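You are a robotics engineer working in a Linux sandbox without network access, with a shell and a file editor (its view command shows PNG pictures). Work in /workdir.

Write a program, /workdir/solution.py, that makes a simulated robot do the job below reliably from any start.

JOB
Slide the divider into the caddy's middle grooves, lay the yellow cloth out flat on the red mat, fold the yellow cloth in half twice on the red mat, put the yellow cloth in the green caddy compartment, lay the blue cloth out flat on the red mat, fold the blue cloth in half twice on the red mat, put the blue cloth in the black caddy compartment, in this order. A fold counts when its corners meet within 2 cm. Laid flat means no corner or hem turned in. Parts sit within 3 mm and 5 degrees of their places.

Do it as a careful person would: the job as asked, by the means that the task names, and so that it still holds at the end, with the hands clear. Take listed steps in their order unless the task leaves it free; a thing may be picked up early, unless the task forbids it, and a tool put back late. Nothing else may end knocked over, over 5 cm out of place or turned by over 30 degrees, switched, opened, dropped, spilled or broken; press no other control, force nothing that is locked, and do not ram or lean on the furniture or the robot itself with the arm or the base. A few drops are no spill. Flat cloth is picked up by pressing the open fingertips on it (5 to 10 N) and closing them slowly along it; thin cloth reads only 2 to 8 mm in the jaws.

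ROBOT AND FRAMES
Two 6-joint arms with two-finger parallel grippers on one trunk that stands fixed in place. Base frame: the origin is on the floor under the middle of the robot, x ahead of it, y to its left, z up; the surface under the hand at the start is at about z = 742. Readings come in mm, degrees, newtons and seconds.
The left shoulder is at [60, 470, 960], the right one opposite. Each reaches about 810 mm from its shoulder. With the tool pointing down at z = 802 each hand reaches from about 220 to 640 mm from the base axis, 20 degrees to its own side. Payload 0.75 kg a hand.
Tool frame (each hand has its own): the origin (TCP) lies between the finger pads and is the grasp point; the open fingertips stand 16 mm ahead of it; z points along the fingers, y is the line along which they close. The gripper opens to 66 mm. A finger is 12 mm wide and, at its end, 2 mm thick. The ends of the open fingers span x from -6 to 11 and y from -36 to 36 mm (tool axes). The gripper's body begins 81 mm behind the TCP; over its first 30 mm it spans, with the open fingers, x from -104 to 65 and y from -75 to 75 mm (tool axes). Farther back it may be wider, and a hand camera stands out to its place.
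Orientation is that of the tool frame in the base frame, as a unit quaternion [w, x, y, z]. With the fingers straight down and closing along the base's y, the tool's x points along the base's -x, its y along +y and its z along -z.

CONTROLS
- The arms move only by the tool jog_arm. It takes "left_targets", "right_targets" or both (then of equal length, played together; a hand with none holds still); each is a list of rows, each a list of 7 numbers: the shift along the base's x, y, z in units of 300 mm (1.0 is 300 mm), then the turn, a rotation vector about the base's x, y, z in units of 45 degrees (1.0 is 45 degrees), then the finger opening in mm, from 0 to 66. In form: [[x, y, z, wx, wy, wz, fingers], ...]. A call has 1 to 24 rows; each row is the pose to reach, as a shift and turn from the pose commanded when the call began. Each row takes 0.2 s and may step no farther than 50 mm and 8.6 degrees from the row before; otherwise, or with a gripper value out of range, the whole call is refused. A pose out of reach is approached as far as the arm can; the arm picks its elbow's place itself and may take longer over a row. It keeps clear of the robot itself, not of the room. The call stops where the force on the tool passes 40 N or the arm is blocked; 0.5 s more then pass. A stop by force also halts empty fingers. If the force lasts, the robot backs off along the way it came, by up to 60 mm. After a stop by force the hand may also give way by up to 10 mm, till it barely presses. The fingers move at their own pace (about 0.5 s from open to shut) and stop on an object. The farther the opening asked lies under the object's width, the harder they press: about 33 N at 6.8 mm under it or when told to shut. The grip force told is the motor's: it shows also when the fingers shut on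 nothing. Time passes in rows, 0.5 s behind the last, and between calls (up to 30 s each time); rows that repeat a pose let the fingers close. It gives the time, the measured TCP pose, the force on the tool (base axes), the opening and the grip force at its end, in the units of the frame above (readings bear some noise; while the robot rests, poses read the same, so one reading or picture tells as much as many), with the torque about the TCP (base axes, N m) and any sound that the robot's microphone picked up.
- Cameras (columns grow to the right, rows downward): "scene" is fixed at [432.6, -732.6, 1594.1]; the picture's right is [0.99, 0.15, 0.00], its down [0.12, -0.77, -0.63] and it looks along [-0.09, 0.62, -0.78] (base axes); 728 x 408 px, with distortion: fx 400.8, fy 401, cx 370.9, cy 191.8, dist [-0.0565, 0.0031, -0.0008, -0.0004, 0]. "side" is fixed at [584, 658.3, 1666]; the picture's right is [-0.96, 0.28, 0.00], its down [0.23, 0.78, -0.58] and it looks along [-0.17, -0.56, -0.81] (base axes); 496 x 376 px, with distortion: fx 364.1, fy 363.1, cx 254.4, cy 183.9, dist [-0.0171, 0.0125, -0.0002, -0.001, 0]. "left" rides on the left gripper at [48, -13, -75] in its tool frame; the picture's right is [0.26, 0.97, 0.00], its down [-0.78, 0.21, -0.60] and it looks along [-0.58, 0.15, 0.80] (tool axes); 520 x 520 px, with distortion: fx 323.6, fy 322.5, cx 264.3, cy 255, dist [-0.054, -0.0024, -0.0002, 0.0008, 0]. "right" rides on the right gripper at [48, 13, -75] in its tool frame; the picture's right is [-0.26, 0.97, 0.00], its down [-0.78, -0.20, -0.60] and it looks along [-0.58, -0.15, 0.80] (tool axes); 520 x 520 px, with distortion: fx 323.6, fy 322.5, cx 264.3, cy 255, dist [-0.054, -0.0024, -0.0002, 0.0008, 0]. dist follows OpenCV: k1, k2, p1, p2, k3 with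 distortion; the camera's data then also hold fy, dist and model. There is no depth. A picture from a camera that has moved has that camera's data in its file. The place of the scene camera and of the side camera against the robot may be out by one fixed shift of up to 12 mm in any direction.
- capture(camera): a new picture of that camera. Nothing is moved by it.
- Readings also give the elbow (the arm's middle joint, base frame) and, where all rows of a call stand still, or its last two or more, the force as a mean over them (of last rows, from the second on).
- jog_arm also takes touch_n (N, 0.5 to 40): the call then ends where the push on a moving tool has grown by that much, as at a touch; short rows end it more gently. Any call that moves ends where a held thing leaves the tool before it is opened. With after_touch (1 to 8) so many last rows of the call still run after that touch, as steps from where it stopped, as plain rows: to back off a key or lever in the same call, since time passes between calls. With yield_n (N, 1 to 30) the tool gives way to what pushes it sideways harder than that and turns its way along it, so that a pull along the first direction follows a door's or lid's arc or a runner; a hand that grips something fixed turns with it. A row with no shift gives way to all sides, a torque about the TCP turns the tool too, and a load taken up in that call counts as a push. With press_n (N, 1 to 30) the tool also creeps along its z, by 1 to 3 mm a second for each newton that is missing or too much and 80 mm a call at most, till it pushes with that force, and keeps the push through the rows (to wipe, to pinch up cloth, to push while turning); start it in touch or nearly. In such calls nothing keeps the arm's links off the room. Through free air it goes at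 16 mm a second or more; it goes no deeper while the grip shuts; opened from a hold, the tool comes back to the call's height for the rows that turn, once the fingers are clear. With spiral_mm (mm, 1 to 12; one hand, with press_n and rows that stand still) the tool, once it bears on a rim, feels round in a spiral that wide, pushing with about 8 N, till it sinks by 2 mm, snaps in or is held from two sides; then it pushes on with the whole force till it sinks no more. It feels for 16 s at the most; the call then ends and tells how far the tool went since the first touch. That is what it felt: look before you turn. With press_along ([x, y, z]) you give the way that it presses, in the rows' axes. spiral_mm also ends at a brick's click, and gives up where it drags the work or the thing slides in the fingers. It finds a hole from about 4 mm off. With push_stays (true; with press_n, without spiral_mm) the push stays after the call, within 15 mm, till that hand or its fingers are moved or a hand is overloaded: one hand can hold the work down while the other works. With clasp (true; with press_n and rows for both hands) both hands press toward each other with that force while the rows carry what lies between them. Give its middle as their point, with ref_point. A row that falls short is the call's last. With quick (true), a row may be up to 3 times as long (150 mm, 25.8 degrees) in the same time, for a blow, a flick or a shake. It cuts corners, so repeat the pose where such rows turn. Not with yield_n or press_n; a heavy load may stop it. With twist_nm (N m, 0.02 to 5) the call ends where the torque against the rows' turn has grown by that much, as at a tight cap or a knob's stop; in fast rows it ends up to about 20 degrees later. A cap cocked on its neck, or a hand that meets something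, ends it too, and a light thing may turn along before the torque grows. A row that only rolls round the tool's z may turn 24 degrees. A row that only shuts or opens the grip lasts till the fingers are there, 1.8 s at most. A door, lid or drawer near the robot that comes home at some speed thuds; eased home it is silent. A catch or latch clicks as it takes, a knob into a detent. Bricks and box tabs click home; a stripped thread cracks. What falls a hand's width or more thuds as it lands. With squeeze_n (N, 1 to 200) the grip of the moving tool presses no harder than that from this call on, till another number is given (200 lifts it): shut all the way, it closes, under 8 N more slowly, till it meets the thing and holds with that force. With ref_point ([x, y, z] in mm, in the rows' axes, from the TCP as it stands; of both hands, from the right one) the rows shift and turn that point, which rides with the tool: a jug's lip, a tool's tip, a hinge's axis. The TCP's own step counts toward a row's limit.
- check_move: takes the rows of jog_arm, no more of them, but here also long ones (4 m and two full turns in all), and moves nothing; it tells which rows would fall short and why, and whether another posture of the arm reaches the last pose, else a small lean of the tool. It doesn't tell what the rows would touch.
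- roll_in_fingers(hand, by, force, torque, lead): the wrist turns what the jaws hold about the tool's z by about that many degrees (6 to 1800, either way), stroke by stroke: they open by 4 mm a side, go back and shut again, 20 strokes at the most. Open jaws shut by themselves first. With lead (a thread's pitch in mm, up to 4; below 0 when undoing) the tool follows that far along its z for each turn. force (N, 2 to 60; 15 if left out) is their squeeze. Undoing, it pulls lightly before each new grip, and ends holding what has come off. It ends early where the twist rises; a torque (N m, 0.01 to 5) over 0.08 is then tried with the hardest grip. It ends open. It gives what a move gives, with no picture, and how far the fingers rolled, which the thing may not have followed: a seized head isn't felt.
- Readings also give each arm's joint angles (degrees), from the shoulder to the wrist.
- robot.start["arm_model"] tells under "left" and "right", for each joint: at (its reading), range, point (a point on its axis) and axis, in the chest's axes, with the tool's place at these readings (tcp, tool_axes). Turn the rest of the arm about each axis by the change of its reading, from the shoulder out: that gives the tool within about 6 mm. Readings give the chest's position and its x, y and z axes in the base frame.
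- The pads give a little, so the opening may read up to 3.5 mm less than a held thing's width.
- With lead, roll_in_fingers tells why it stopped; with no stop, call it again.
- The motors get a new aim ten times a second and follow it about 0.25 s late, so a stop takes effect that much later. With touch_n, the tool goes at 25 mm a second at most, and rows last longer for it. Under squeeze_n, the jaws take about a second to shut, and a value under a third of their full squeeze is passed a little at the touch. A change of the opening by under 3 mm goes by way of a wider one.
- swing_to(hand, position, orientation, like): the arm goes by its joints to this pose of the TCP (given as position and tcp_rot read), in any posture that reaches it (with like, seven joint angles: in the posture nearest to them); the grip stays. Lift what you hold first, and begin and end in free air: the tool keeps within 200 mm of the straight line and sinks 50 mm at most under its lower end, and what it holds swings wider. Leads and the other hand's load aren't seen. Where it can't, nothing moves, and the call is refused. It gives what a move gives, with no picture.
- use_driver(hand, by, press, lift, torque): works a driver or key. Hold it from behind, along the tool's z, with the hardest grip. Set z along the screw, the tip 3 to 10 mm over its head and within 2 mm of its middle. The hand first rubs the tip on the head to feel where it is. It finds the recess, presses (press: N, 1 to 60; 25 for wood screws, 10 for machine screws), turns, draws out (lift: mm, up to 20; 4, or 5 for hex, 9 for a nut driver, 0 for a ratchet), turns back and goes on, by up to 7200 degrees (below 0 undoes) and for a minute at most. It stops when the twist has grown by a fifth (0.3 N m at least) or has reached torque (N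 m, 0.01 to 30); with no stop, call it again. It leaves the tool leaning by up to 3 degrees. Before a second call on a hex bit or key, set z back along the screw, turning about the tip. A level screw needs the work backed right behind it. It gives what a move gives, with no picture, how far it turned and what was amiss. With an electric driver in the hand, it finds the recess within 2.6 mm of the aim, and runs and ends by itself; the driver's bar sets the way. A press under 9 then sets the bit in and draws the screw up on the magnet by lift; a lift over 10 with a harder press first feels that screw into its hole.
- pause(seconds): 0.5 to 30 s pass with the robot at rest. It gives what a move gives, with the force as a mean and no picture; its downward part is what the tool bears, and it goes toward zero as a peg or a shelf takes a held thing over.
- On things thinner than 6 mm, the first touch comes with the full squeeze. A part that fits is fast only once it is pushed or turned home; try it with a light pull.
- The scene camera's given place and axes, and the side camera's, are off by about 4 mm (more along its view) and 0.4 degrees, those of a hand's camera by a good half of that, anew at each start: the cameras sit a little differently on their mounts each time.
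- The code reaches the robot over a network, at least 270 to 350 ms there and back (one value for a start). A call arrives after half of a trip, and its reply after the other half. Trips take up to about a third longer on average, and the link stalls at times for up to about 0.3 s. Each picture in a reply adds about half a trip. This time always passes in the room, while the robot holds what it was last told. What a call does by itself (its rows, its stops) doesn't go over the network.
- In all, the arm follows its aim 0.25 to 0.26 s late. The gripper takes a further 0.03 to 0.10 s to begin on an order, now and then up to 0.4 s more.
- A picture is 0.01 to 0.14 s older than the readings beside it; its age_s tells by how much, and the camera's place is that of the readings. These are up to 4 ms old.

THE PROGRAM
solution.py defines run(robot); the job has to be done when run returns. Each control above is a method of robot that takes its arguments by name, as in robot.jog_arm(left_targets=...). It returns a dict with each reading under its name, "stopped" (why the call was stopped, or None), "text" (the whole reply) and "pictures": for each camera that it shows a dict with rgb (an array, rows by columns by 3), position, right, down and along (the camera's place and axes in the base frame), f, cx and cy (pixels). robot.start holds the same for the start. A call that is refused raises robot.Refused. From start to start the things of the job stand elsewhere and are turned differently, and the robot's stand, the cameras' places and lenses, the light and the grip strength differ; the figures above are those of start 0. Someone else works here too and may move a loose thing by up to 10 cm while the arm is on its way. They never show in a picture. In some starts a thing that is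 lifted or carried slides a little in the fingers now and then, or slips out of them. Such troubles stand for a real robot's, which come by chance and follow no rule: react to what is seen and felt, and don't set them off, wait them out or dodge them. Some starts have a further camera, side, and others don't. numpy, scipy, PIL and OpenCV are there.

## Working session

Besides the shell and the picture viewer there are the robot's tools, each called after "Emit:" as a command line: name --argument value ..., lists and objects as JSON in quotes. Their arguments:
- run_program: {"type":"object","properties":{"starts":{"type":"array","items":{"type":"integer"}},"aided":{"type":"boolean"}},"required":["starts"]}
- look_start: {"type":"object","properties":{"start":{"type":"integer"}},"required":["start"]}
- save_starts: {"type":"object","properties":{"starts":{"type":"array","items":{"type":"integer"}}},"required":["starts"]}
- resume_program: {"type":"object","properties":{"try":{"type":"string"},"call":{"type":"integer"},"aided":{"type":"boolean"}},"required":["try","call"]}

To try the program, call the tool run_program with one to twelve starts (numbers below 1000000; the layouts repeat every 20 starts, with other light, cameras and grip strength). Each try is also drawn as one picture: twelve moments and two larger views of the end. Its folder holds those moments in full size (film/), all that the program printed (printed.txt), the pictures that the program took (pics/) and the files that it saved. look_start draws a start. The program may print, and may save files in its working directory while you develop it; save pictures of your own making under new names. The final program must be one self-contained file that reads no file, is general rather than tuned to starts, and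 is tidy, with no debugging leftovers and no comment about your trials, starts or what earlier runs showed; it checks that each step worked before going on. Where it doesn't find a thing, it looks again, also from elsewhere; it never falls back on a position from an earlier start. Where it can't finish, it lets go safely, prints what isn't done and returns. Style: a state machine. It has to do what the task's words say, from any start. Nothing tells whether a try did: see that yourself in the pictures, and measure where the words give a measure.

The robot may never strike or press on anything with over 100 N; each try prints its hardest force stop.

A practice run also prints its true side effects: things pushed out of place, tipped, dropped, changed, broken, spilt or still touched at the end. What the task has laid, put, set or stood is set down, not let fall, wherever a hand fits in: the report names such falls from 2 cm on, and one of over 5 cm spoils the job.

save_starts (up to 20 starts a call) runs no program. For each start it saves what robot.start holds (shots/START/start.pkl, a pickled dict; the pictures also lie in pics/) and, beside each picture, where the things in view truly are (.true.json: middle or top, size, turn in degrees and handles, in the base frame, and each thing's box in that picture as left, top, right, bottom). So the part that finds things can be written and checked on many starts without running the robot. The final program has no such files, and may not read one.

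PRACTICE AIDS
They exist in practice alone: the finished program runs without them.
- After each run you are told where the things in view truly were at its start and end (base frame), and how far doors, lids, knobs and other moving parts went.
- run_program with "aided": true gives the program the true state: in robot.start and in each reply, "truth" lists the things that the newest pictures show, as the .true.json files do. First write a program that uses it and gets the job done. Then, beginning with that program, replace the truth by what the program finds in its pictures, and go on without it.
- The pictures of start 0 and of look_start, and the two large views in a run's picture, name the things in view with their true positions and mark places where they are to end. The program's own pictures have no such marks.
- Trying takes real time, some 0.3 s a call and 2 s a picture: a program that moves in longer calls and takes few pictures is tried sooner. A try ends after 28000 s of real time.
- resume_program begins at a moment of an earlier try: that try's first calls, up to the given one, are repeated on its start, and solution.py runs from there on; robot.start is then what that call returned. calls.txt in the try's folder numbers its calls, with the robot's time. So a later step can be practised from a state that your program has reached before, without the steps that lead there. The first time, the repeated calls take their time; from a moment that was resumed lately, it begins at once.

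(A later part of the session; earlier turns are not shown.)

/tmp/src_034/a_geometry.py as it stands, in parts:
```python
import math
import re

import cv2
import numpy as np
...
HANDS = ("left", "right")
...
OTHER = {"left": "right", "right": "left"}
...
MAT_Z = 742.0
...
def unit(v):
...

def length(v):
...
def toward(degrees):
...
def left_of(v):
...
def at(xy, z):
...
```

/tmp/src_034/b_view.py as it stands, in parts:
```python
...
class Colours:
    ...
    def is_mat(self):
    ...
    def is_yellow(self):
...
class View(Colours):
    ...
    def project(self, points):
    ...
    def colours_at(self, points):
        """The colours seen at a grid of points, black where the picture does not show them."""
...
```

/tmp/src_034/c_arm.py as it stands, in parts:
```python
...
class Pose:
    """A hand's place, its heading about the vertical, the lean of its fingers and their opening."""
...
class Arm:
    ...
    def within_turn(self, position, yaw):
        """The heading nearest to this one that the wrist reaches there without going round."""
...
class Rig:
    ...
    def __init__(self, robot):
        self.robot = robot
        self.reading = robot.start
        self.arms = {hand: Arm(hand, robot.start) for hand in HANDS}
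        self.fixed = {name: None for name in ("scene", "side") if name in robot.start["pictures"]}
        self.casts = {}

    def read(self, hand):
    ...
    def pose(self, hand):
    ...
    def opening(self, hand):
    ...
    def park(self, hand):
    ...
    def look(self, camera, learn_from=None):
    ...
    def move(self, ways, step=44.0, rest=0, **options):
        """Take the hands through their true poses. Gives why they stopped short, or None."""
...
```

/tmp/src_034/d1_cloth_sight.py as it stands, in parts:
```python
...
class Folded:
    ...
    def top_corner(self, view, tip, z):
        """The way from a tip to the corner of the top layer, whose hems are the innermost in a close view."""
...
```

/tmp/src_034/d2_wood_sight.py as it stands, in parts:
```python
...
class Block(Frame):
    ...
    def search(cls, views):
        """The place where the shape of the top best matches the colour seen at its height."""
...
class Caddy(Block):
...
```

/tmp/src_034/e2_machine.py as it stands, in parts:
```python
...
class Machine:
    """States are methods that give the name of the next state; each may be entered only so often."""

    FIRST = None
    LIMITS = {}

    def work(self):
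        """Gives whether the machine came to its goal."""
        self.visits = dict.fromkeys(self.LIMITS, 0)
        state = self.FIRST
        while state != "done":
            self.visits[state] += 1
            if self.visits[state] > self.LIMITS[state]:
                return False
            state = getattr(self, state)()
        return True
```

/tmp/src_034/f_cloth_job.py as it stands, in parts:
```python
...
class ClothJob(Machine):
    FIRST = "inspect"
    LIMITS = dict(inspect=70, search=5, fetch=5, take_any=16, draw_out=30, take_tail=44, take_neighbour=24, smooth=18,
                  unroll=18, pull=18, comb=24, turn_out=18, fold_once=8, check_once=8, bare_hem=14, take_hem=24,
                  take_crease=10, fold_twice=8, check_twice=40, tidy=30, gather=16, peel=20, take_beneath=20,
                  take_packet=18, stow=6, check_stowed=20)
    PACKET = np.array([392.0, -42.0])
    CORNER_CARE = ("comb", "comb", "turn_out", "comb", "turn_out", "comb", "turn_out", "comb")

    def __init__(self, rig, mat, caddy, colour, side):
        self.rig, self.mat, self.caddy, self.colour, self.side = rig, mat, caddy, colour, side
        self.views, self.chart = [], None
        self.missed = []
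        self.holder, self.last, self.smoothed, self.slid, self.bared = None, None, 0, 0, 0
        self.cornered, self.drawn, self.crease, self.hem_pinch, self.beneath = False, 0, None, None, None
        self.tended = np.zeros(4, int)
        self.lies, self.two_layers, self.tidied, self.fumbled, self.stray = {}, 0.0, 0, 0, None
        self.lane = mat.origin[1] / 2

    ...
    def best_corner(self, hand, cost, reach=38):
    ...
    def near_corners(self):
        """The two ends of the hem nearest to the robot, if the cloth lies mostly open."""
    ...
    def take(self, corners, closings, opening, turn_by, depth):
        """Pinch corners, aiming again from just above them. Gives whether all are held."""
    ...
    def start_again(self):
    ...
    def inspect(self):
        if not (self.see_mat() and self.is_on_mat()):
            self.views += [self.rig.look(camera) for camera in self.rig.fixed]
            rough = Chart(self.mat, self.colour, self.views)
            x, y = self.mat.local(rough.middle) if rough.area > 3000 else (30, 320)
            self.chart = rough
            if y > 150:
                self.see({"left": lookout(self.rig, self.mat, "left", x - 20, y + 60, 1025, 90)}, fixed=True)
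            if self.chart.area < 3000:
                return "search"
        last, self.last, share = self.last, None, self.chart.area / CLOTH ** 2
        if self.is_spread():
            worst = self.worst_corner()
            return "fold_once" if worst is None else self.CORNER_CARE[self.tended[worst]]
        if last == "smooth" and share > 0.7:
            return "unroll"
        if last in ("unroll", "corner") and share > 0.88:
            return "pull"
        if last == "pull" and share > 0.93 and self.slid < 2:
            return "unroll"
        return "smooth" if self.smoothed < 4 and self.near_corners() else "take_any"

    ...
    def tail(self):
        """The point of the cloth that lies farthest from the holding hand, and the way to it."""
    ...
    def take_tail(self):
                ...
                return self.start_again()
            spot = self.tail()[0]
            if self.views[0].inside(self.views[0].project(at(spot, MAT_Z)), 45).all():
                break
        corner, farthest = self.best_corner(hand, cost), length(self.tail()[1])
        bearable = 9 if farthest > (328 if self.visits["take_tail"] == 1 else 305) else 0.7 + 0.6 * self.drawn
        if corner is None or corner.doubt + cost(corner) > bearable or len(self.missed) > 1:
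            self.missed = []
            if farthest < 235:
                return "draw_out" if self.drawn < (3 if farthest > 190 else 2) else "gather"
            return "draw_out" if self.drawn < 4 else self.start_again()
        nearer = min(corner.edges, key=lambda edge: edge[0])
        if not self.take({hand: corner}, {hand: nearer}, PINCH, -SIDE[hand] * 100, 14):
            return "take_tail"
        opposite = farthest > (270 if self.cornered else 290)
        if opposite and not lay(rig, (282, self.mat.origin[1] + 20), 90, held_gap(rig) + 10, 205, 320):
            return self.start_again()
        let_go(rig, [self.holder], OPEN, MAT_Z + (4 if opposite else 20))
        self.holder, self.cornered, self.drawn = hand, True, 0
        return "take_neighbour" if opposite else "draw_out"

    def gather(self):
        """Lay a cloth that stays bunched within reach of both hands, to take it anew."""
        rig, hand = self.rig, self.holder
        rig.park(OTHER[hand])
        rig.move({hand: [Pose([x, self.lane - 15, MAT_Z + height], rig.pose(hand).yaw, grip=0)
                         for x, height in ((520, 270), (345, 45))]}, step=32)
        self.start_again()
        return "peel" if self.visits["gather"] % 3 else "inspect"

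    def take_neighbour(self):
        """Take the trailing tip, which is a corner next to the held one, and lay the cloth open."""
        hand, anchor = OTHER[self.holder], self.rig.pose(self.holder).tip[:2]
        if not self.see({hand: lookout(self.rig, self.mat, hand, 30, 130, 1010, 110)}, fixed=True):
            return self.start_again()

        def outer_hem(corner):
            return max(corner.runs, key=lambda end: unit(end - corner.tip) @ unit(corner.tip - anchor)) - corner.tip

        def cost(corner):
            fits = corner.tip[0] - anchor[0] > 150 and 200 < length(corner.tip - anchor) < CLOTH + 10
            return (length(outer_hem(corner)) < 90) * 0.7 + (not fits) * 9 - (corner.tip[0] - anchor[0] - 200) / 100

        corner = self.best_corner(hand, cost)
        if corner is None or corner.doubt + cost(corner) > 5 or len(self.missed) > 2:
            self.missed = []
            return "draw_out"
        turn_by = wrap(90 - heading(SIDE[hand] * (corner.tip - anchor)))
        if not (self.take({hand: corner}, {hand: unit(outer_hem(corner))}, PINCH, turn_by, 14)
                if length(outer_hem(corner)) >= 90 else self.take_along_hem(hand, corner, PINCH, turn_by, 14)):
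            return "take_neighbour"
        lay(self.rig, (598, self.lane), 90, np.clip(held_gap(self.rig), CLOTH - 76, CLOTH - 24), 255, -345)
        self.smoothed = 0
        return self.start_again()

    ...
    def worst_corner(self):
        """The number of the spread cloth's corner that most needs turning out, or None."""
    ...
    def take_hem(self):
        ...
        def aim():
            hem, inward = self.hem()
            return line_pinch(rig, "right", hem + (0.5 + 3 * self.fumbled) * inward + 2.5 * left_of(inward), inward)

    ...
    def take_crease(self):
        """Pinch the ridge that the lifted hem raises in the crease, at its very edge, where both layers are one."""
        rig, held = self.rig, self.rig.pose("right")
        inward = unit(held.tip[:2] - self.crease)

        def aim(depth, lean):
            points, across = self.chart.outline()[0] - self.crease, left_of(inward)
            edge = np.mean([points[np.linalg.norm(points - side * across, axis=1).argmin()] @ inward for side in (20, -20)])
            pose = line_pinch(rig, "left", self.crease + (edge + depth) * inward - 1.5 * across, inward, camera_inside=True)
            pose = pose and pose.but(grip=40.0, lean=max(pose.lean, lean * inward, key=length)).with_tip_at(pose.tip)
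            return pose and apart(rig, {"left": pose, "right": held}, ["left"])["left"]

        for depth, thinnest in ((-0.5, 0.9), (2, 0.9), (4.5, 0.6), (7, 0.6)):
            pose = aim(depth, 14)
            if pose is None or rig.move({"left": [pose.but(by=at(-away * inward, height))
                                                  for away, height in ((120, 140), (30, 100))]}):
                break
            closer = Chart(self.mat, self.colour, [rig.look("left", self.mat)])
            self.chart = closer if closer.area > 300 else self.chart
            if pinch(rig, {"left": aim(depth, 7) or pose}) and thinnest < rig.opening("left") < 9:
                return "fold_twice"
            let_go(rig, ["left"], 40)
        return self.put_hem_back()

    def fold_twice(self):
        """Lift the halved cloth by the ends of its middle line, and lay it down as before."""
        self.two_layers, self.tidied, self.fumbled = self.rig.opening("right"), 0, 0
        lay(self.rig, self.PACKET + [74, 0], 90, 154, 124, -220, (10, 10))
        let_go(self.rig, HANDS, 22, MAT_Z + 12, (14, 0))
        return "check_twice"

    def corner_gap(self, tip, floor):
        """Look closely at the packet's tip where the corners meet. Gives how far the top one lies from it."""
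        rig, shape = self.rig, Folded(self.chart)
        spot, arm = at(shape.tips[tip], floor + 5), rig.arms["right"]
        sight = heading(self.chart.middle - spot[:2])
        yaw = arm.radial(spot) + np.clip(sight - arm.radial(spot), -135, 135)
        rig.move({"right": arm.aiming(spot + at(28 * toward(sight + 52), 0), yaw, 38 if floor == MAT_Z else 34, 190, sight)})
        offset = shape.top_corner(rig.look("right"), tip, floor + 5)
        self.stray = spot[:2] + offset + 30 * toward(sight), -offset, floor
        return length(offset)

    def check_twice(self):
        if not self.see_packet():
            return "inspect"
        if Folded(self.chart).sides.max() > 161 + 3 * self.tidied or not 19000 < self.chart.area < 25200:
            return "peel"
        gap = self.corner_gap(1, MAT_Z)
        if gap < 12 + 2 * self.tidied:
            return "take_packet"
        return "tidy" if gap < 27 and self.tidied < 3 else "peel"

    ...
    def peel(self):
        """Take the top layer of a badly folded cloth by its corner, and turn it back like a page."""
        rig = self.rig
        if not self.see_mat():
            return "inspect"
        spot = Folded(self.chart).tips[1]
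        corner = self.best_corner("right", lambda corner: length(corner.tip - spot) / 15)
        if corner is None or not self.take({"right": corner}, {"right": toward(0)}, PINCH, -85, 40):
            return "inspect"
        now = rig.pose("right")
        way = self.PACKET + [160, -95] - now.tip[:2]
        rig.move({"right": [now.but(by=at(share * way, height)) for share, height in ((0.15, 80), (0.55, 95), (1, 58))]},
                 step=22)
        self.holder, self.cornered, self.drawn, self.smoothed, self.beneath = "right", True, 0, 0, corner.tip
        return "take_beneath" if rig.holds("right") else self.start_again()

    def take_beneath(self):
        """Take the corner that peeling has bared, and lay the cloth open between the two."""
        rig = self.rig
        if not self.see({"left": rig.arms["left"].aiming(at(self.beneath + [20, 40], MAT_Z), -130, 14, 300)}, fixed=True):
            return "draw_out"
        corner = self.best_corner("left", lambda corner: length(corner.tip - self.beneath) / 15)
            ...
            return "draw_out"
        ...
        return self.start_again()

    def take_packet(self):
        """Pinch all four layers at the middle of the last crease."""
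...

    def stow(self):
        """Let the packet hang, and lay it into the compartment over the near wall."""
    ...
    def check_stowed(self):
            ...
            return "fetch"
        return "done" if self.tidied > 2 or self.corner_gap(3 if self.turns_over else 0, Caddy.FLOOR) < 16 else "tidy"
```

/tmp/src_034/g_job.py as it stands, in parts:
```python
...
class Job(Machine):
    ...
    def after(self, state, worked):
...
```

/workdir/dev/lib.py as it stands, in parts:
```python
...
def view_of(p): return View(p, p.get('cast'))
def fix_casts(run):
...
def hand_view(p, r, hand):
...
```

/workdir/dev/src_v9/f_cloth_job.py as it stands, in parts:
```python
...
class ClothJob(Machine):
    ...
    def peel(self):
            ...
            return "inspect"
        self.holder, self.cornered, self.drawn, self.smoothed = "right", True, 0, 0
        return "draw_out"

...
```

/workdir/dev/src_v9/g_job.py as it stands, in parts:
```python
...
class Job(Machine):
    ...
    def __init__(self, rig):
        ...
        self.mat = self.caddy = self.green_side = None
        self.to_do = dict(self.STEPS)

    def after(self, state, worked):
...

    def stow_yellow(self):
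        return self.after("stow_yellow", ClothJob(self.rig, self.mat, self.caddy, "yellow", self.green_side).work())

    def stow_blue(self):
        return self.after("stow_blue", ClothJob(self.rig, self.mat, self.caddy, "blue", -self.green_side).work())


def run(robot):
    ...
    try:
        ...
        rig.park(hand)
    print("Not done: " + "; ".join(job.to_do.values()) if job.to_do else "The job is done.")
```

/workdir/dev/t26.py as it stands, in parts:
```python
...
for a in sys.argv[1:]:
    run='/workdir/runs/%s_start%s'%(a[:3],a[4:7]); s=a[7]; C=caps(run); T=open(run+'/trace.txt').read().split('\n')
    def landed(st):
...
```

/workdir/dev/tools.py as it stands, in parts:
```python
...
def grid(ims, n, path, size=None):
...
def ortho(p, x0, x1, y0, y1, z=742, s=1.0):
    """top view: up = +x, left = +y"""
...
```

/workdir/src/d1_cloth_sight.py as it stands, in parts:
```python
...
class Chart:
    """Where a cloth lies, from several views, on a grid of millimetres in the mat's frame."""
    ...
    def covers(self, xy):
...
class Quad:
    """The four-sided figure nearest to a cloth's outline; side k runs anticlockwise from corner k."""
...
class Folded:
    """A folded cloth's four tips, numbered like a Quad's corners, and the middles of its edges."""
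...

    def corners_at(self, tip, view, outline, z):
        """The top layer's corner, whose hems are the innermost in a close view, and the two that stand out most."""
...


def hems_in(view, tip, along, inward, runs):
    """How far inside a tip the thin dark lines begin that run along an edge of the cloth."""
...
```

```bash
cd /workdir; python3 - <<'EOF'
import re
def sub(p, pairs):
    s=open(p).read()
    for a,b in pairs:
        assert s.count(a)==1,(p,a,s.count(a)); s=s.replace(a,b)
    open(p,'w').write(s)
def between(p,a,b,new):
    s=open(p).read(); i=s.index(a); j=s.index(b,i); open(p,'w').write(s[:i]+new+s[j:])
F='src/f_cloth_job.py'
sub('src/a_geometry.py',[("import re\n","import re\nimport time\n")])
between('src/d1_cloth_sight.py','    def corners_at(','def hems_in(','''    def corners_at(self, tip, view, chart, z):
        """The top layer's corner, whose hems are the innermost in a close view, and the two that stand out most."""
        along = unit(self.tips[(tip + 1) % 4] - self.tips[tip] + left_of(self.tips[tip] - self.tips[tip - 1]))
        ways, depths, outline = np.array([left_of(along), along]), np.zeros(2), chart.outline()[0]
        near = outline[np.argsort(np.linalg.norm(outline - self.tips[tip], axis=1))[:100]]
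        outer = near[(near @ (ways + 0.4 * ways[::-1]).T).argmin(axis=0)]
        origin = (outer * ways).sum(axis=1) @ ways
        for k in (0, 1, 0):
            start = 18 + depths[1 - k]
            depths[k] = max([0] + hems_in(view, at(origin, z), ways[1 - k], ways[k], np.arange(start, start + 50)))
        top = origin + depths @ ways
        return top if chart.covers(top)[0] else near[np.linalg.norm(near - top, axis=1).argmin()], outer


''')
between(F,'    LIMITS = dict(','    PACKET =','''    LIMITS = dict(inspect=130, search=5, fetch=8, take_any=24, draw_out=50, take_tail=70, take_neighbour=36, smooth=26,
                  unroll=30, pull=30, comb=50, turn_out=30, fold_once=10, check_once=16, bare_hem=20, take_hem=30,
                  take_crease=14, fold_twice=8, check_twice=40, tidy=30, gather=20, peel=28, take_packet=18, stow=6,
                  check_stowed=20)
''')
between(F,'    def gather(self):','    def take_neighbour(','''    def gather(self):
        """Lay a cloth that stays bunched so that its lowest end is easy to take."""
        rig, hand, hang = self.rig, self.holder, min(length(self.tail()[1]) + 80, 330)
        start, yaw = np.array([310, self.lane - 80]), rig.pose(hand).yaw
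        rig.park(OTHER[hand])
        for stations, rest in ((((140, hang + 50), (-20, hang + 40)), 6), (((20, hang - 25), (hang - 20, 40)), 0)):
            rig.move({hand: [Pose(at(start + along * toward(18), MAT_Z + height), rig.arms[hand].within_turn(start, yaw),
                                  grip=0) for along, height in stations]}, step=34, rest=rest)
        self.start_again()
        return "peel" if self.visits["gather"] % 4 else "inspect"

''')
between(F,'    def take_beneath(self):','    def take_packet(','')
sub(F,[("self.hem_pinch, self.beneath = False, 0, None, None, None","self.hem_pinch = False, 0, None, None"),
 ("        self.missed = []\n        self.holder, self.last","        self.missed, self.flaws = [], {}\n        self.holder, self.last"),
 ('''            worst = self.worst_corner()
            return "fold_once" if worst is None else self.CORNER_CARE[self.tended[worst]]
''','''            worst, tucked = self.worst_corner(), Quad(self.chart).missing.max() > 10.5
            if worst is not None:
                return self.CORNER_CARE[self.tended[worst]]
            self.flaws[f"turning out a corner of the {self.colour} cloth"] = tucked
            return "smooth" if tucked and self.smoothed < 4 and self.near_corners() else "fold_once"
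'''),
 ('''            if farthest < 235:
                return "draw_out" if self.drawn < (3 if farthest > 190 else 2) else "gather"
            return "draw_out" if self.drawn < 4 else self.start_again()
''','''            return "draw_out" if self.drawn < (2 if farthest < 235 else 3) else "gather"
'''),
 ("(0.5 + 3 * self.fumbled) * inward + 2.5 * left_of(inward)","(3 * self.fumbled - 0.3) * inward + 6.5 * left_of(inward)"),
 ("inward - 1.5 * across","inward - 3 * across"),
 ('rig.opening("left") < 9','rig.opening("left") < 6'),
 ("90, 154, 124","90, 155, 124"),
 ("Gives how far the top one lies from it.","Gives how far the top one lies from the others."),
 ('''        offset = shape.top_corner(rig.look("right"), tip, floor + 5)
        self.stray = spot[:2] + offset + 30 * toward(sight), -offset, floor
        return length(offset)
''','''        view = rig.look("right")
        closer = Chart(self.chart.mat, self.colour, [view], floor + 3)
        top, outer = shape.corners_at(tip, view, closer if closer.area > 3000 else self.chart, floor + 6)
        self.stray = top + 30 * toward(sight), 0.85 * (outer.mean(axis=0) - top), floor
        return np.linalg.norm(outer - top, axis=1).max()
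'''),
 ("gap < 12 + 2 * self.tidied","gap < 15 + 2 * self.tidied"),
 ("gap < 27 and","gap < 30 and"),
 ('''        spot = Folded(self.chart).tips[1]
        corner = self.best_corner("right", lambda corner: length(corner.tip - spot) / 15)
''','''        corner = self.best_corner("right", lambda corner: corner.tip @ toward(32) / 10)
'''),
 ('''        self.holder, self.cornered, self.drawn, self.smoothed, self.beneath = "right", True, 0, 0, corner.tip
        return "take_beneath" if''','''        self.holder, self.cornered, self.drawn, self.smoothed = "right", True, 0, 0
        return "draw_out" if'''),
 ('''        return "done" if self.tidied > 2 or self.corner_gap(3 if self.turns_over else 0, Caddy.FLOOR) < 16 else "tidy"''',
  '''        gap = self.corner_gap(3 if self.turns_over else 0, Caddy.FLOOR)
        self.flaws[f"bringing the corners of the stowed {self.colour} cloth together"] = gap > 20
        return "done" if gap < 17 + self.tidied or self.tidied > 2 else "tidy"'''),
])
sub('src/e2_machine.py',[('''    LIMITS = {}
''','''    LIMITS = {}
    PATIENCE_S = 25000
'''),("each may be entered only so often.","each may be entered only so often and so late."),
 ("if self.visits[state] > self.LIMITS[state]:","if self.visits[state] > self.LIMITS[state] or time.time() - self.rig.began > self.PATIENCE_S:")])
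sub('src/c_arm.py',[("        self.reading = robot.start\n","        self.reading, self.began = robot.start, time.time()\n")])
sub('src/g_job.py',[("        self.to_do = dict(self.STEPS)\n","        self.to_do, self.flaws = dict(self.STEPS), []\n"),
 ('''    def stow_yellow(self):
        return self.after("stow_yellow", ClothJob(self.rig, self.mat, self.caddy, "yellow", self.green_side).work())
''','''    def stow(self, colour, side):
        job = ClothJob(self.rig, self.mat, self.caddy, colour, side)
        worked = job.work()
        self.flaws += [flaw for flaw, stayed in job.flaws.items() if stayed and worked]
        return worked

    def stow_yellow(self):
        return self.after("stow_yellow", self.stow("yellow", self.green_side))
'''),('ClothJob(self.rig, self.mat, self.caddy, "blue", -self.green_side).work())','self.stow("blue", -self.green_side))'),
 ('''    print("Not done: " + "; ".join(job.to_do.values()) if job.to_do else "The job is done.")''',
  '''    left = job.flaws + list(job.to_do.values())
    print("Not done: " + "; ".join(left) if left else "The job is done.")''')])
EOF
cd dev; cat fake_states.py | head -60; rm -f ../pics/o.png; python3 show.py 034 "[273]" "inspect([3-9]|1[0-3]) " 6 320 left
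```

```text
import sys; sys.path.insert(0,'/workdir/dev')
import fake, os, re
for i in map(int, sys.argv[1:]):
    d='/tmp/fake_start%d'%i; os.makedirs(d,exist_ok=True); os.chdir(d)
    if os.path.exists('trace.txt'): os.remove('trace.txt')
    g={'__name__':'solution'}; exec(compile(open('/workdir/solution.py').read(),'/workdir/solution.py','exec'),g)
    np=g['np']; cv2=g['cv2']
    R=lambda x0,x1,y0,y1:[(x0,y0),(x1,y0),(x1,y1),(x0,y1)]
    once=R(-130,166,-40,108) if i%3 else R(-110,38,-148,148)
    once=R(-122,174,-68,80)
    shapes={'inspect1':R(-150,-20,250,380),'take_any1':R(-150,-20,250,380),'take_tail1':[(220,130),(-60,0),(-80,-80),(-70,-105),(10,-130)],'take_tail2':[(220,130),(-40,0),(-50,-100),(50,-110)],'take_tail3':[(220,-130),(-60,0),(-90,100),(10,130)][::-1],'take_neighbour1':[(-120,-160),(90,40),(-120,240)],
      'inspect2':R(-70,200,-145,145),'smooth1':R(-70,200,-145,145),'inspect3':R(-124,140,-148,148),'inspect4':R(-100,176,-148,148),'inspect5':[(-124,-148),(172,-148),(172,133),(157,148),(-124,148)],'inspect6':[(-124,-148),(172,-148),(172,133),(157,148),(-124,148)],'turn_out1':[(-124,-148),(172,-148),(172,120),(144,148),(-124,148)],'inspect8':R(-124,172,-148,148),'fold_once1':R(-124,172,-148,148),'check_once1':once,'bare_hem1':once,'take_hem1':once,'fold_twice1':once,'take_crease1':once,'check_twice1':R(-82,66,-116,32),'peel1':R(-82,66,-116,32),'stow1':R(-82,66,-116,32),'check_twice2':R(-82,66,-116,32),'inspect7':R(-124,172,-148,148),'fold_once2':R(-124,172,-148,148),'check_once2':once,'bare_hem2':once,'take_hem2':once,'fold_twice2':once,'fetch1':R(-190,-10,-495,-305)}
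    if os.environ.get('WAD'): shapes.update({'inspect9':R(-82,66,-116,32),'take_any2':R(-82,66,-116,32),**{'take_tail%d'%k:R(120,230,-140,-30) for k in (2,3,4)}})
    def init(c, mat, colour, views, z=0):
        shapes.update({'check_stowed%d'%k:np.array(R(-75,75,-75,75))+mat.origin-[400,0]+[-108 if colour=='yellow' else 108,0] for k in range(9)}); c.mat = mat; m = np.zeros(c.HIGH - c.LOW, np.uint8); p=np.array(shapes.get(g['STATE'][0][2:],R(-82,66,-116,32) if re.search('check_twice|packet|peel|beneath',g['STATE'][0]) else R(0,10,0,10)))+[400,0]-mat.origin-c.LOW
        cv2.fillPoly(m,[p[:,::-1].round().astype(np.int32)],1); c.mask=m>0; c.bare = ~c.mask; c.area = c.mask.sum(); c.middle=mat.world(np.argwhere(c.mask).mean(axis=0) + c.LOW)
    g['Chart'].__init__=init
    cov=g['Chart'].covers; g['Chart'].covers=lambda c,xy: cov(c,xy)&('take_hem' not in g['STATE'][0])
    g['Colours'].is_shaded_mat=lambda c: c.bright>-1
    def work(j): j.caddy=g['Caddy']([*j.mat.world([5,-405]),0,0,0]); j.green_side=-1; return True
    g['DividerJob'].work=work; g['ClothJob'].LIMITS['search']=1
    op=g['Rig'].opening; g['Rig'].opening=lambda r,h: op(r,h)+('packet' in g['STATE'][0])
    tc=g['Folded'].top_corner; g['Folded'].top_corner=lambda f,v,k,z: 0*tc(f,v,k,z)+(f.tips.mean(0)-f.tips[k])*(0.15 if g['STATE'][0][-1]=='1' else 0)
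    g['run'](fake.Fake(i)); print(); os.system('cut -c1-250 trace.txt | grep -E "%s"' % os.environ.get('G','==|Error'))
```

View /workdir/pics/o.png

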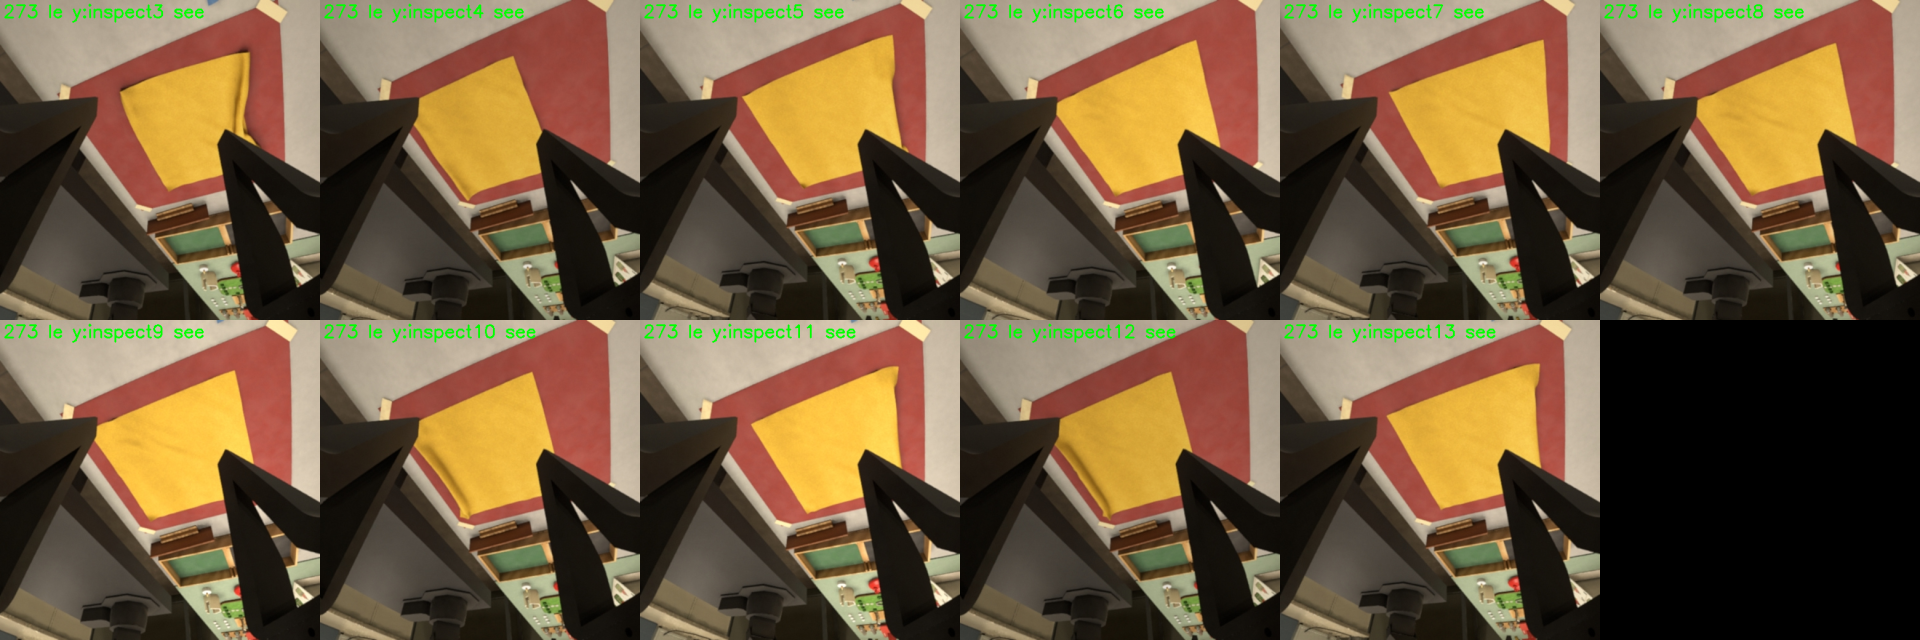

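```bash
cd /workdir; grep -E "corners \[|== y:inspect" runs/034_start273/trace.txt | cut -c1-120; grep -E "y:(unroll|pull)[12] .*sweep t" runs/034_start273/trace.txt | cut -c1-260; cd dev; cat > t34.py <<'EOF'
from lib import *
import re,sys
run=glob.glob('/workdir/runs/%s_start%s'%(sys.argv[1],sys.argv[2]))[0]; ims=[]
for c,p,r in fix_casts(run):
    if re.search(sys.argv[3],r['tag']) and c==sys.argv[4]:
        im=ortho(p,240,660,-200,220,MAT_Z+2,1.2); g=im.astype(float).max(2); 
        hp=np.clip(128+5*(cv2.GaussianBlur(g,(0,0),1)-cv2.GaussianBlur(g,(0,0),12)),0,255)
        im=np.clip(im*(hp[...,None]/128),0,255).astype(np.uint8)
        cv2.putText(im,r['tag'][:12],(5,22),0,0.75,(0,255,0),2); ims.append(im)
grid(ims,5,'/workdir/pics/o.png',390)
EOF
rm -f ../pics/o.png; python3 t34.py 034 273 "inspect([4-9]|1[0-3]) " right
```

```text
   corners [[321.0, 405.0], [334.0, 243.0], [509.0, 195.0], [453.0, 349.0]] free 1.00
== y:inspect1 -> take_any t=27 real=53 24k [163 181 164 143] m52 r24 
   corners [[552.0, 148.0], [356.0, 146.0], [599.0, -101.0], [617.0, 65.0]] free 0.68
== y:inspect2 -> take_any t=138 real=441 38k [196 346 167 106] m6 r41 
   corners [[353.0, 171.0], [346.0, -167.0], [571.0, -109.0], [607.0, 113.0]] free 0.86
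== y:inspect3 -> smooth t=255 real=810 70k [338 233 225 260] m32 r42 
   corners [[265.0, 145.0], [261.0, -158.0], [520.0, -143.0], [508.0, 149.0]] free 0.94
== y:inspect4 -> unroll t=291 real=906 75k [302 259 292 244] m5 r18 
   corners [[312.0, 147.0], [332.0, -196.0], [574.0, -72.0], [625.0, 156.0]] free 0.70
== y:inspect5 -> pull t=309 real=940 79k [344 272 233 313] m48 r54 
   corners [[270.0, 143.0], [284.0, -197.0], [544.0, -86.0], [590.0, 151.0]] free 0.82
== y:inspect6 -> unroll t=325 real=969 83k [341 282 241 320] m34 r45@1 
   corners [[326.0, 145.0], [322.0, -203.0], [577.0, -83.0], [659.0, 133.0]] free 0.78
== y:inspect7 -> pull t=342 real=998 80k [348 282 231 333] m56 r49 
   corners [[276.0, 144.0], [282.0, -191.0], [543.0, -92.0], [593.0, 146.0]] free 0.80
== y:inspect8 -> smooth t=358 real=1030 81k [335 279 243 316] m33 r44 
   corners [[277.0, 145.0], [282.0, -191.0], [518.0, -101.0], [595.0, 146.0]] free 0.77
== y:inspect9 -> smooth t=365 real=1043 80k [336 253 259 319] m33 r44 
   corners [[269.0, 144.0], [272.0, -165.0], [521.0, -133.0], [549.0, 143.0]] free 0.87
== y:inspect10 -> unroll t=400 real=1139 78k [309 251 277 280] m12 r19 
   corners [[326.0, 128.0], [341.0, -212.0], [578.0, -91.0], [623.0, 139.0]] free 0.73
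== y:inspect11 -> smooth t=417 real=1174 74k [340 266 234 297] m43 r61 
   corners [[270.0, 146.0], [270.0, -163.0], [520.0, -137.0], [544.0, 143.0]] free 0.88
== y:inspect12 -> unroll t=450 real=1266 78k [309 252 280 274] m9 r21 
   corners [[326.0, 145.0], [325.0, -209.0], [563.0, -88.0], [641.0, 140.0]] free 0.76
== y:inspect13 -> take_any t=468 real=1301 76k [354 267 241 315] m56 r50 
#135 y:unroll1 unroll.sweep t=304.7 n19   | l tip[608.  132.3 745.8] aim[613.8 139.7 746.4] yaw-60 lean[13. -9.] F[ 2. -3.  6.] o2.0 g1 | r tip[ 616.8 -119.2  746. ] aim[ 626.2 -127.5  746. ] yaw61 lean[19. 12.] F[-8. -4.  6.] o3.1 g0
#143 y:pull1 sweep t=320.9 n12   | l tip[288.6 120.3 744. ] aim[280.3 124.3 743.9] yaw-59 lean[ 1. -1.] F[ 6. -4.  7.] o2.5 g0 | r tip[ 302.3 -126.6  744.3] aim[ 295.2 -133.   744. ] yaw60 lean[1. 1.] F[7. 7. 6.] o2.8 g0
#151 y:unroll2 unroll.sweep t=337.5 n13   | l tip[611.  110.5 746.7] aim[617.6 113.5 746.4] yaw-61 lean[ 16. -11.] F[-6.  2.  6.] o4.1 g1 | r tip[613.9 -81.  746.9] aim[627.7 -95.6 746.4] yaw61 lean[23. 17.] F[-6. -2.  6.] o4.1 g1
#159 y:pull2 sweep t=353.6 n12   | l tip[292.  119.1 744.1] aim[285.7 125.4 744.2] yaw-60 lean[ 1. -1.] F[ 7. -7.  7.] o2.5 g1 | r tip[ 287.1 -117.   744. ] aim[ 280.4 -122.8  744.2] yaw60 lean[1. 1.] F[8. 8. 7.] o2.4 g0
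```

View /workdir/pics/o.png

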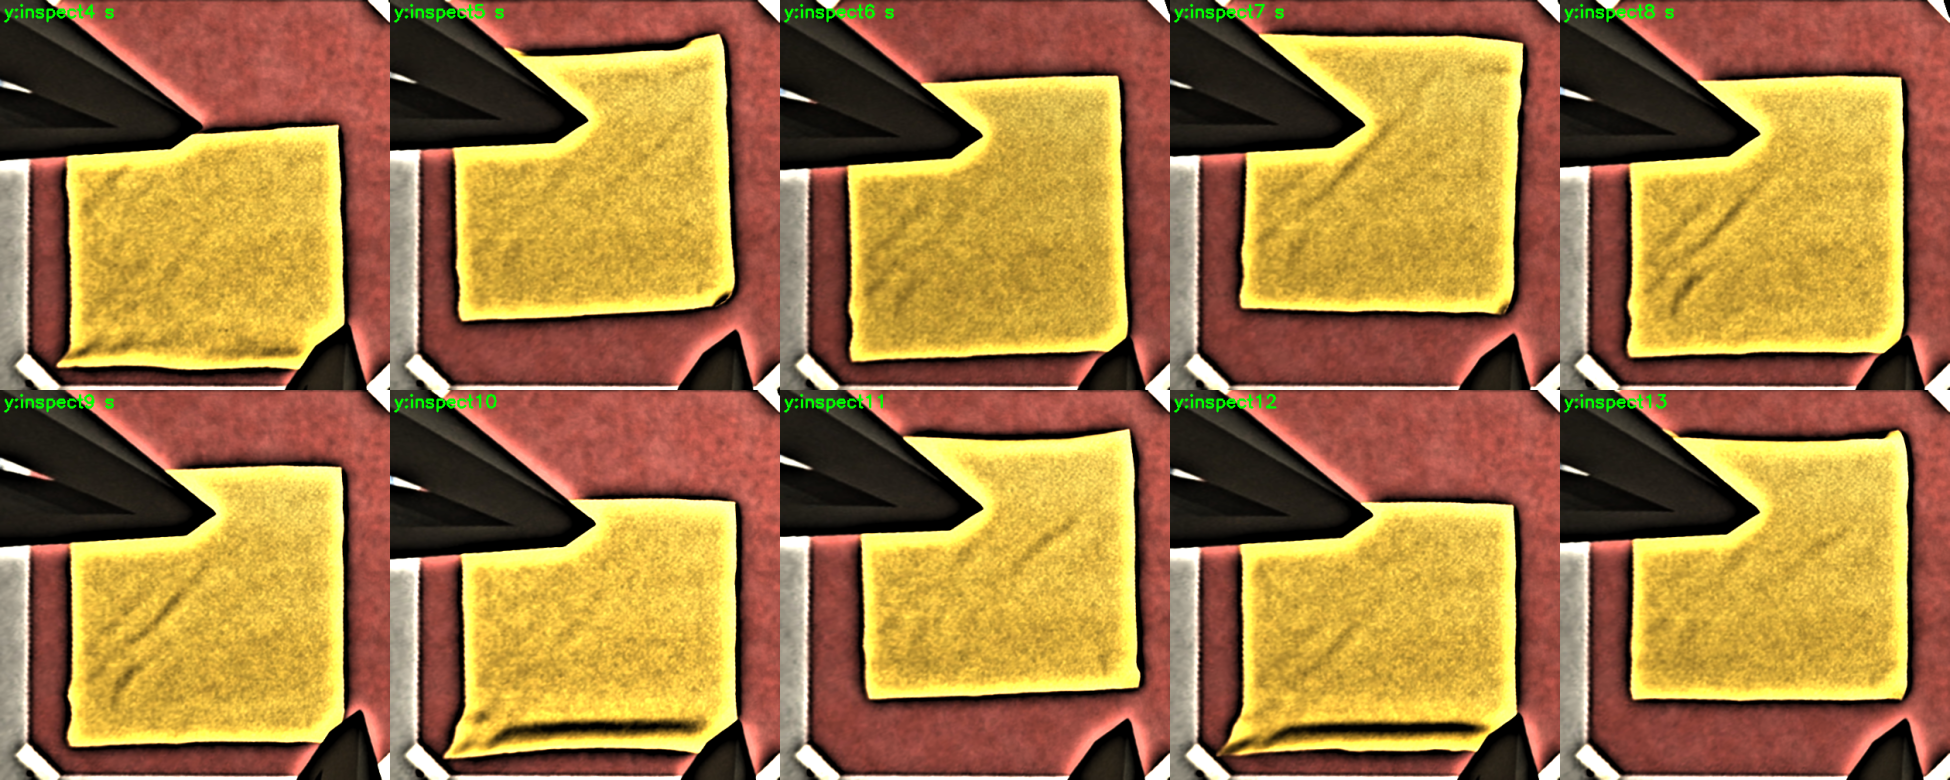

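```bash
cd /workdir; sed -n 1,125p src/b_view.py; cd dev; cat > t35.py <<'EOF'
from lib import *
import re,sys
run=glob.glob('/workdir/runs/034_start273')[0]
for c,p,r in fix_casts(run):
    if re.search('inspect(1|6) ',r['tag']):
        v=view_of(p); pts=np.array([[[540,-120,744],[450,0,744],[330,100,744],[630,-100,742],[400,-180,742],[420,300,750]]],float)
        s=v.colours_at(pts); px=v.project(pts[0]).astype(int).clip(0,400)
        print(r['tag'],c,v.cast,s.red,s.blue,s.bright,s.is_yellow(),s.is_mat())
EOF
python3 t35.py
```

```text
# ---------------------------------------------------------------- pictures

def disc(radius):
    return cv2.getStructuringElement(cv2.MORPH_ELLIPSE, (2 * radius + 1, 2 * radius + 1))


def morph(mask, operation, radius):
    return cv2.morphologyEx(mask.astype(np.uint8), operation, disc(radius)) > 0


def largest_part(mask):
    labels, count = ndimage.label(mask)
    return labels == 1 + np.bincount(labels.ravel())[1:].argmax() if count else mask


class Colours:
    """Log ratios of red and of blue to green, and the brightness."""

    def __init__(self, red, blue, bright):
        self.red, self.blue, self.bright = red, blue, bright

    def is_mat(self):
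        return (self.red > 0.42) & (self.blue > -0.26) & (self.blue < 0.2) & (self.bright > 38)

    def is_shaded_mat(self):
        return (self.red > 0.58) & (self.blue > -0.42) & (self.blue < 0.12)

    def is_table(self):
        return (np.abs(self.red) < 0.16) & (np.abs(self.blue) < 0.14) & (self.bright > 72)

    def is_yellow(self):
        return (self.blue < -0.8) & (self.red < 0.55) & (self.red > 0.05) & (self.bright > 35)

    def is_blue(self):
        return (self.blue > 0.13) & (self.red < -0.08) & (self.bright > 34)

    def is_green(self):
        return (self.red < -0.17) & (self.blue < -0.1) & (self.bright > 35)

    def is_brown(self, low, high):
        """Whether the hue lies in a range, on a scale from red at 0 to yellow at 1."""
        red, blue = np.exp(self.red), np.exp(self.blue)
        hue = (1 - blue) / np.maximum(red - blue, 1e-3)
        return (hue > low) & (hue < high) & (self.red - self.blue > 0.3) & (self.bright > 30)


class View(Colours):
    """A picture, its camera's pose, and its colours freed of the camera's cast."""

    MAT_TINT = np.array([0.70, -0.04])

    def __init__(self, picture, cast=None):
        self.rgb = np.asarray(picture["rgb"]).astype(np.float32)
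        self.height, self.width = self.rgb.shape[:2]
        self.position = np.array(picture["position"], float)
        axes = np.array([picture["right"], picture["down"], picture["along"]], float)
        self.axes = Rotation.from_matrix(axes).as_matrix()
        self.focal = np.array([picture["f"], picture.get("fy", picture["f"])], float)
        self.centre = np.array([picture["cx"], picture["cy"]], float)
        self.dist = np.array(picture.get("dist", np.zeros(5)), float)
        smooth = cv2.GaussianBlur(self.rgb, (0, 0), 0.8) + 2.0
        tint = np.log(smooth[..., [0, 2]] / smooth[..., [1]])
        mat = (tint[..., 0] > 0.48) & (np.abs(tint[..., 1] + 0.12) < 0.22) & (smooth[..., 0] > 60)
        self.cast = np.median(tint[mat], axis=0) - self.MAT_TINT if cast is None and mat.sum() > 3000 else cast
        tint -= (0.03, -0.08) if self.cast is None else self.cast
        super().__init__(tint[..., 0], tint[..., 1], smooth.max(axis=2))
        self.clear = np.pad(np.ones((self.height - 6, self.width - 6), np.uint8), 3)

    def project(self, points):
        local = (np.atleast_2d(points) - self.position) @ self.axes.T
        depth = np.maximum(local[:, 2], 1.0)
        x, y = local[:, 0] / depth, local[:, 1] / depth
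        k1, k2, p1, p2, k3 = self.dist
        r2 = np.minimum(x * x + y * y, 3.0)
        radial = 1 + r2 * (k1 + r2 * (k2 + r2 * k3))
        u = x * radial + 2 * p1 * x * y + p2 * (r2 + 2 * x * x)
        v = y * radial + p1 * (r2 + 2 * y * y) + 2 * p2 * x * y
        pixels = np.c_[u, v] * self.focal + self.centre
        pixels[(local[:, 2] < 1.0) | (r2 >= 3.0)] = -1e4
        return pixels

    def local_rays(self, pixels):
        matrix = np.array([[self.focal[0], 0, self.centre[0]], [0, self.focal[1], self.centre[1]], [0, 0, 1]])
        flat = cv2.undistortPoints(np.asarray(pixels, float).reshape(-1, 1, 2), matrix, self.dist).reshape(-1, 2)
        return np.c_[flat, np.ones(len(flat))]

    def on_plane(self, pixels, z):
        rays = self.local_rays(pixels) @ self.axes
        reach = (z - self.position[2]) / np.minimum(rays[:, 2], -1e-3)
        return self.position[:2] + rays[:, :2] * reach[:, None]

    def inside(self, pixels, margin=0):
        return ((pixels >= margin) & (pixels <= [self.width - 1 - margin, self.height - 1 - margin])).all(axis=-1)

    def sample(self, image, pixels):
        pixels = np.asarray(pixels, float)
        return ndimage.map_coordinates(image, [pixels[..., 1], pixels[..., 0]], order=1, mode="nearest")

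    def correct(self, shift, turned, pivot):
        """Move the camera with a rigid motion about a pivot."""
        self.position = pivot + shift + turned @ (self.position - pivot)
        self.axes = self.axes @ turned.T

    def colours_at(self, points):
        """The colours seen at a grid of points, black where the picture does not show them."""
        pixels = self.project(points.reshape(-1, 3)).astype(np.float32).reshape(*points.shape[:2], 2)
        return Colours(*(cv2.remap(layer.astype(np.float32), pixels, None, cv2.INTER_LINEAR)
                         for layer in (self.red, self.blue, self.bright * self.clear)))

    def blank_out(self, points):
        """Disregard the part of the picture that a convex body with these corners covers."""
        local = (points - self.position) @ self.axes.T
        pixels = local[:, :2] / np.maximum(local[:, 2:], 3) * self.focal + self.centre
        cv2.fillConvexPoly(self.clear, cv2.convexHull(np.clip(pixels, -3000, 3000).astype(np.int32)), 0)

    def edge_offsets(self, pixels, outward):
        """How far outward from these pixels, to a fraction, one colour gives way to another."""
        steps = np.arange(-3.5, 3.6, 0.5)
        line = pixels[:, None] + steps[None, :, None] * outward[:, None]
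        colours = np.stack([self.sample(self.rgb[..., k], line) for k in range(3)], axis=-1)
        inner = colours[:, :2].mean(axis=1, keepdims=True)
        change = colours[:, -2:].mean(axis=1, keepdims=True) - inner
        share = ((colours - inner) * change).sum(axis=-1) / np.maximum((change ** 2).sum(axis=-1), 100)
y:inspect1 see left [ 0.04 -0.12] [[0.16 0.74 0.67 0.72 0.7  0.  ]] [[-0.14 -0.04 -0.03 -0.05 -0.02  0.  ]] [[ 23.28 163.4  151.96 173.9  163.85   0.  ]] [[False False False False False False]] [[False  True  True  True  True False]]
y:inspect1 see right [ 0.   -0.09] [[0.7  0.73 0.67 0.72 0.68 0.24]] [[-0.05 -0.05 -0.05 -0.05 -0.05 -0.96]] [[181.54 157.7  143.73 174.49 164.52 199.94]] [[False False False False False  True]] [[ True  True  True  True  True False]]
y:inspect1  scene [ 0.03 -0.12] [[0.09 0.48 0.69 0.73 0.05 0.32]] [[-0.2   0.   -0.03 -0.05 -0.03 -1.17]] [[ 29.31  99.42 156.18 184.69 100.72 142.69]] [[False False False False False  True]] [[False  True  True  True False False]]
y:inspect1  side [-0.02 -0.1 ] [[0.7  0.73 0.68 0.73 0.71 0.36]] [[-0.03 -0.04 -0.03 -0.04 -0.05 -1.36]] [[214.6  193.37 175.51 207.94 195.49 151.04]] [[False False False False False  True]] [[ True  True  True  True  True False]]
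y:inspect1 see left [ 0.04 -0.12] [[0.69 0.73 0.66 0.71 0.7  0.36]] [[-0.06 -0.04 -0.04 -0.06 -0.03 -1.31]] [[189.4  170.39 163.86 180.88 172.25 142.88]] [[False False False False False  True]] [[ True  True  True  True  True False]]
y:inspect1 see scene [ 0.04 -0.12] [[0.71 0.72 0.12 0.73 0.7  0.33]] [[-0.05 -0.06 -0.06 -0.04 -0.06 -0.97]] [[192.61 172.14  34.8  183.5  177.05  97.25]] [[False False False False False  True]] [[ True  True False  True  True False]]
y:inspect1 see side [-0.02 -0.1 ] [[0.69 0.72 0.68 0.59 0.7  0.35]] [[-0.04 -0.05 -0.04 -0.17 -0.04 -1.31]] [[214.37 193.83 183.07  60.54 194.98 158.61]] [[False False False False False  True]] [[ True  True  True  True  True False]]
y:inspect6 see left [ 0.04 -0.12] [[0.18 0.21 0.23 0.71 0.7  0.  ]] [[-0.21 -0.91 -0.95 -0.05 -0.03  0.  ]] [[ 27.41 245.49 235.69 183.23 170.16   0.  ]] [[False  True  True False False False]] [[False False False  True  True False]]
y:inspect6 see right [ 0.   -0.09] [[0.15 0.21 0.23 0.73 0.7  0.04]] [[-0.75 -0.93 -1.01 -0.03 -0.04 -0.02]] [[219.89 204.76 189.33 158.35 145.05 137.46]] [[False  True  True False False False]] [[False False False  True  True False]]
```

```bash
cd /workdir/dev; cat > t36.py <<'EOF'
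from lib import *
import re,sys
rows={'y':[],'b':[]}
for run in sorted(glob.glob('/workdir/runs/03[1-4]_start*')):
    tr=open(run+'/trace.txt').read()
    flat={m[1]:np.array(eval(m[0])) for m in re.findall(r'corners (\[\[.*\]\]) free.*\n== (\w:inspect\d+) -> (?:fold_once|pull)',tr)}
    done=set()
    for c,p,r in fix_casts(run):
        t=r['tag'].split()[0]
        if t in flat and c in HANDS and (t[0],c) not in done:
            done.add((t[0],c)); v=hand_view(p,r,c); m=flat[t].mean(0)
            g=np.moveaxis(np.mgrid[-110:110:2,-125:125:2],0,-1)+m
            s=v.colours_at(np.dstack([g,np.full(g.shape[:2],744.)])); ok=s.bright>70
            if t[0]=='y':
                hue=(1-np.exp(s.blue))/(np.exp(s.red)-np.exp(s.blue)+1e-9)
                rows['y'].append((np.percentile(s.blue[ok],99.5),np.percentile(s.red[ok],0.5),np.percentile(hue[ok],99.5),np.percentile(s.bright[ok],99),run[-3:],c))
            else:
                er=ndimage.minimum_filter(ndimage.uniform_filter(s.red,3),13); eb=ndimage.maximum_filter(ndimage.uniform_filter(s.blue,3),13); ok=ndimage.binary_erosion(ok,iterations=7)
                rows['b'].append((er[ok].max(),eb[ok].min(),0,np.percentile(s.bright[ok],50),run[-3:],c))
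for k in 'yb':
    print(k,len(rows[k]))
    for r in sorted(rows[k],reverse=True)[:8]+sorted(rows[k],key=lambda r:r[1])[:6]: print('  %.2f %.2f %.2f %.0f %s %s'%r)
EOF
python3 t36.py; grep -n "is_brown\|is_yellow" ../src/*.py
```

```text
y 62
  -0.66 0.18 0.73 218 245 right
  -0.66 0.10 0.83 257 261 right
  -0.68 0.21 0.71 193 256 right
  -0.69 0.18 0.74 207 247 right
  -0.74 0.15 0.77 239 273 right
  -0.78 0.22 0.71 204 256 left
  -0.80 0.17 0.75 246 273 left
  -0.81 0.18 0.74 251 261 left
  -0.66 0.10 0.83 257 261 right
  -0.74 0.15 0.77 239 273 right
  -0.81 0.17 0.75 257 236 right
  -0.80 0.17 0.75 246 273 left
  -0.84 0.17 0.75 256 251 right
  -0.83 0.18 0.74 256 277 right
b 54
  -0.27 0.30 0.00 167 255 right
  -0.28 0.29 0.00 203 270 left
  -0.28 0.30 0.00 196 280 right
  -0.28 0.31 0.00 153 242 right
  -0.28 0.31 0.00 180 274 right
  -0.28 0.31 0.00 166 264 left
  -0.28 0.31 0.00 162 264 right
  -0.28 0.29 0.00 188 252 right
  -0.28 0.29 0.00 188 252 right
  -0.29 0.29 0.00 193 276 right
  -0.28 0.29 0.00 203 270 left
  -0.30 0.29 0.00 172 270 right
  -0.28 0.30 0.00 181 234 left
  -0.28 0.30 0.00 169 276 left
../src/b_view.py:33:    def is_yellow(self):
../src/b_view.py:42:    def is_brown(self, low, high):
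../src/d1_cloth_sight.py:20:            other = seen.is_blue() if colour == "yellow" else seen.is_yellow()
../src/d1_cloth_sight.py:33:            core = morph(seen.is_yellow(), cv2.MORPH_OPEN, 2)
../src/d2_wood_sight.py:37:        share = sum(one.is_brown(*cls.HUES) for one in seen) / np.maximum(sum(one.bright > 0 for one in seen), 1)
../src/d2_wood_sight.py:72:        members = [view.is_brown(*self.HUES).astype(np.float32) for view in views]
../src/d2_wood_sight.py:122:        brown = view.sample(view.is_brown(*cls.HUES).astype(np.float32), line)
```

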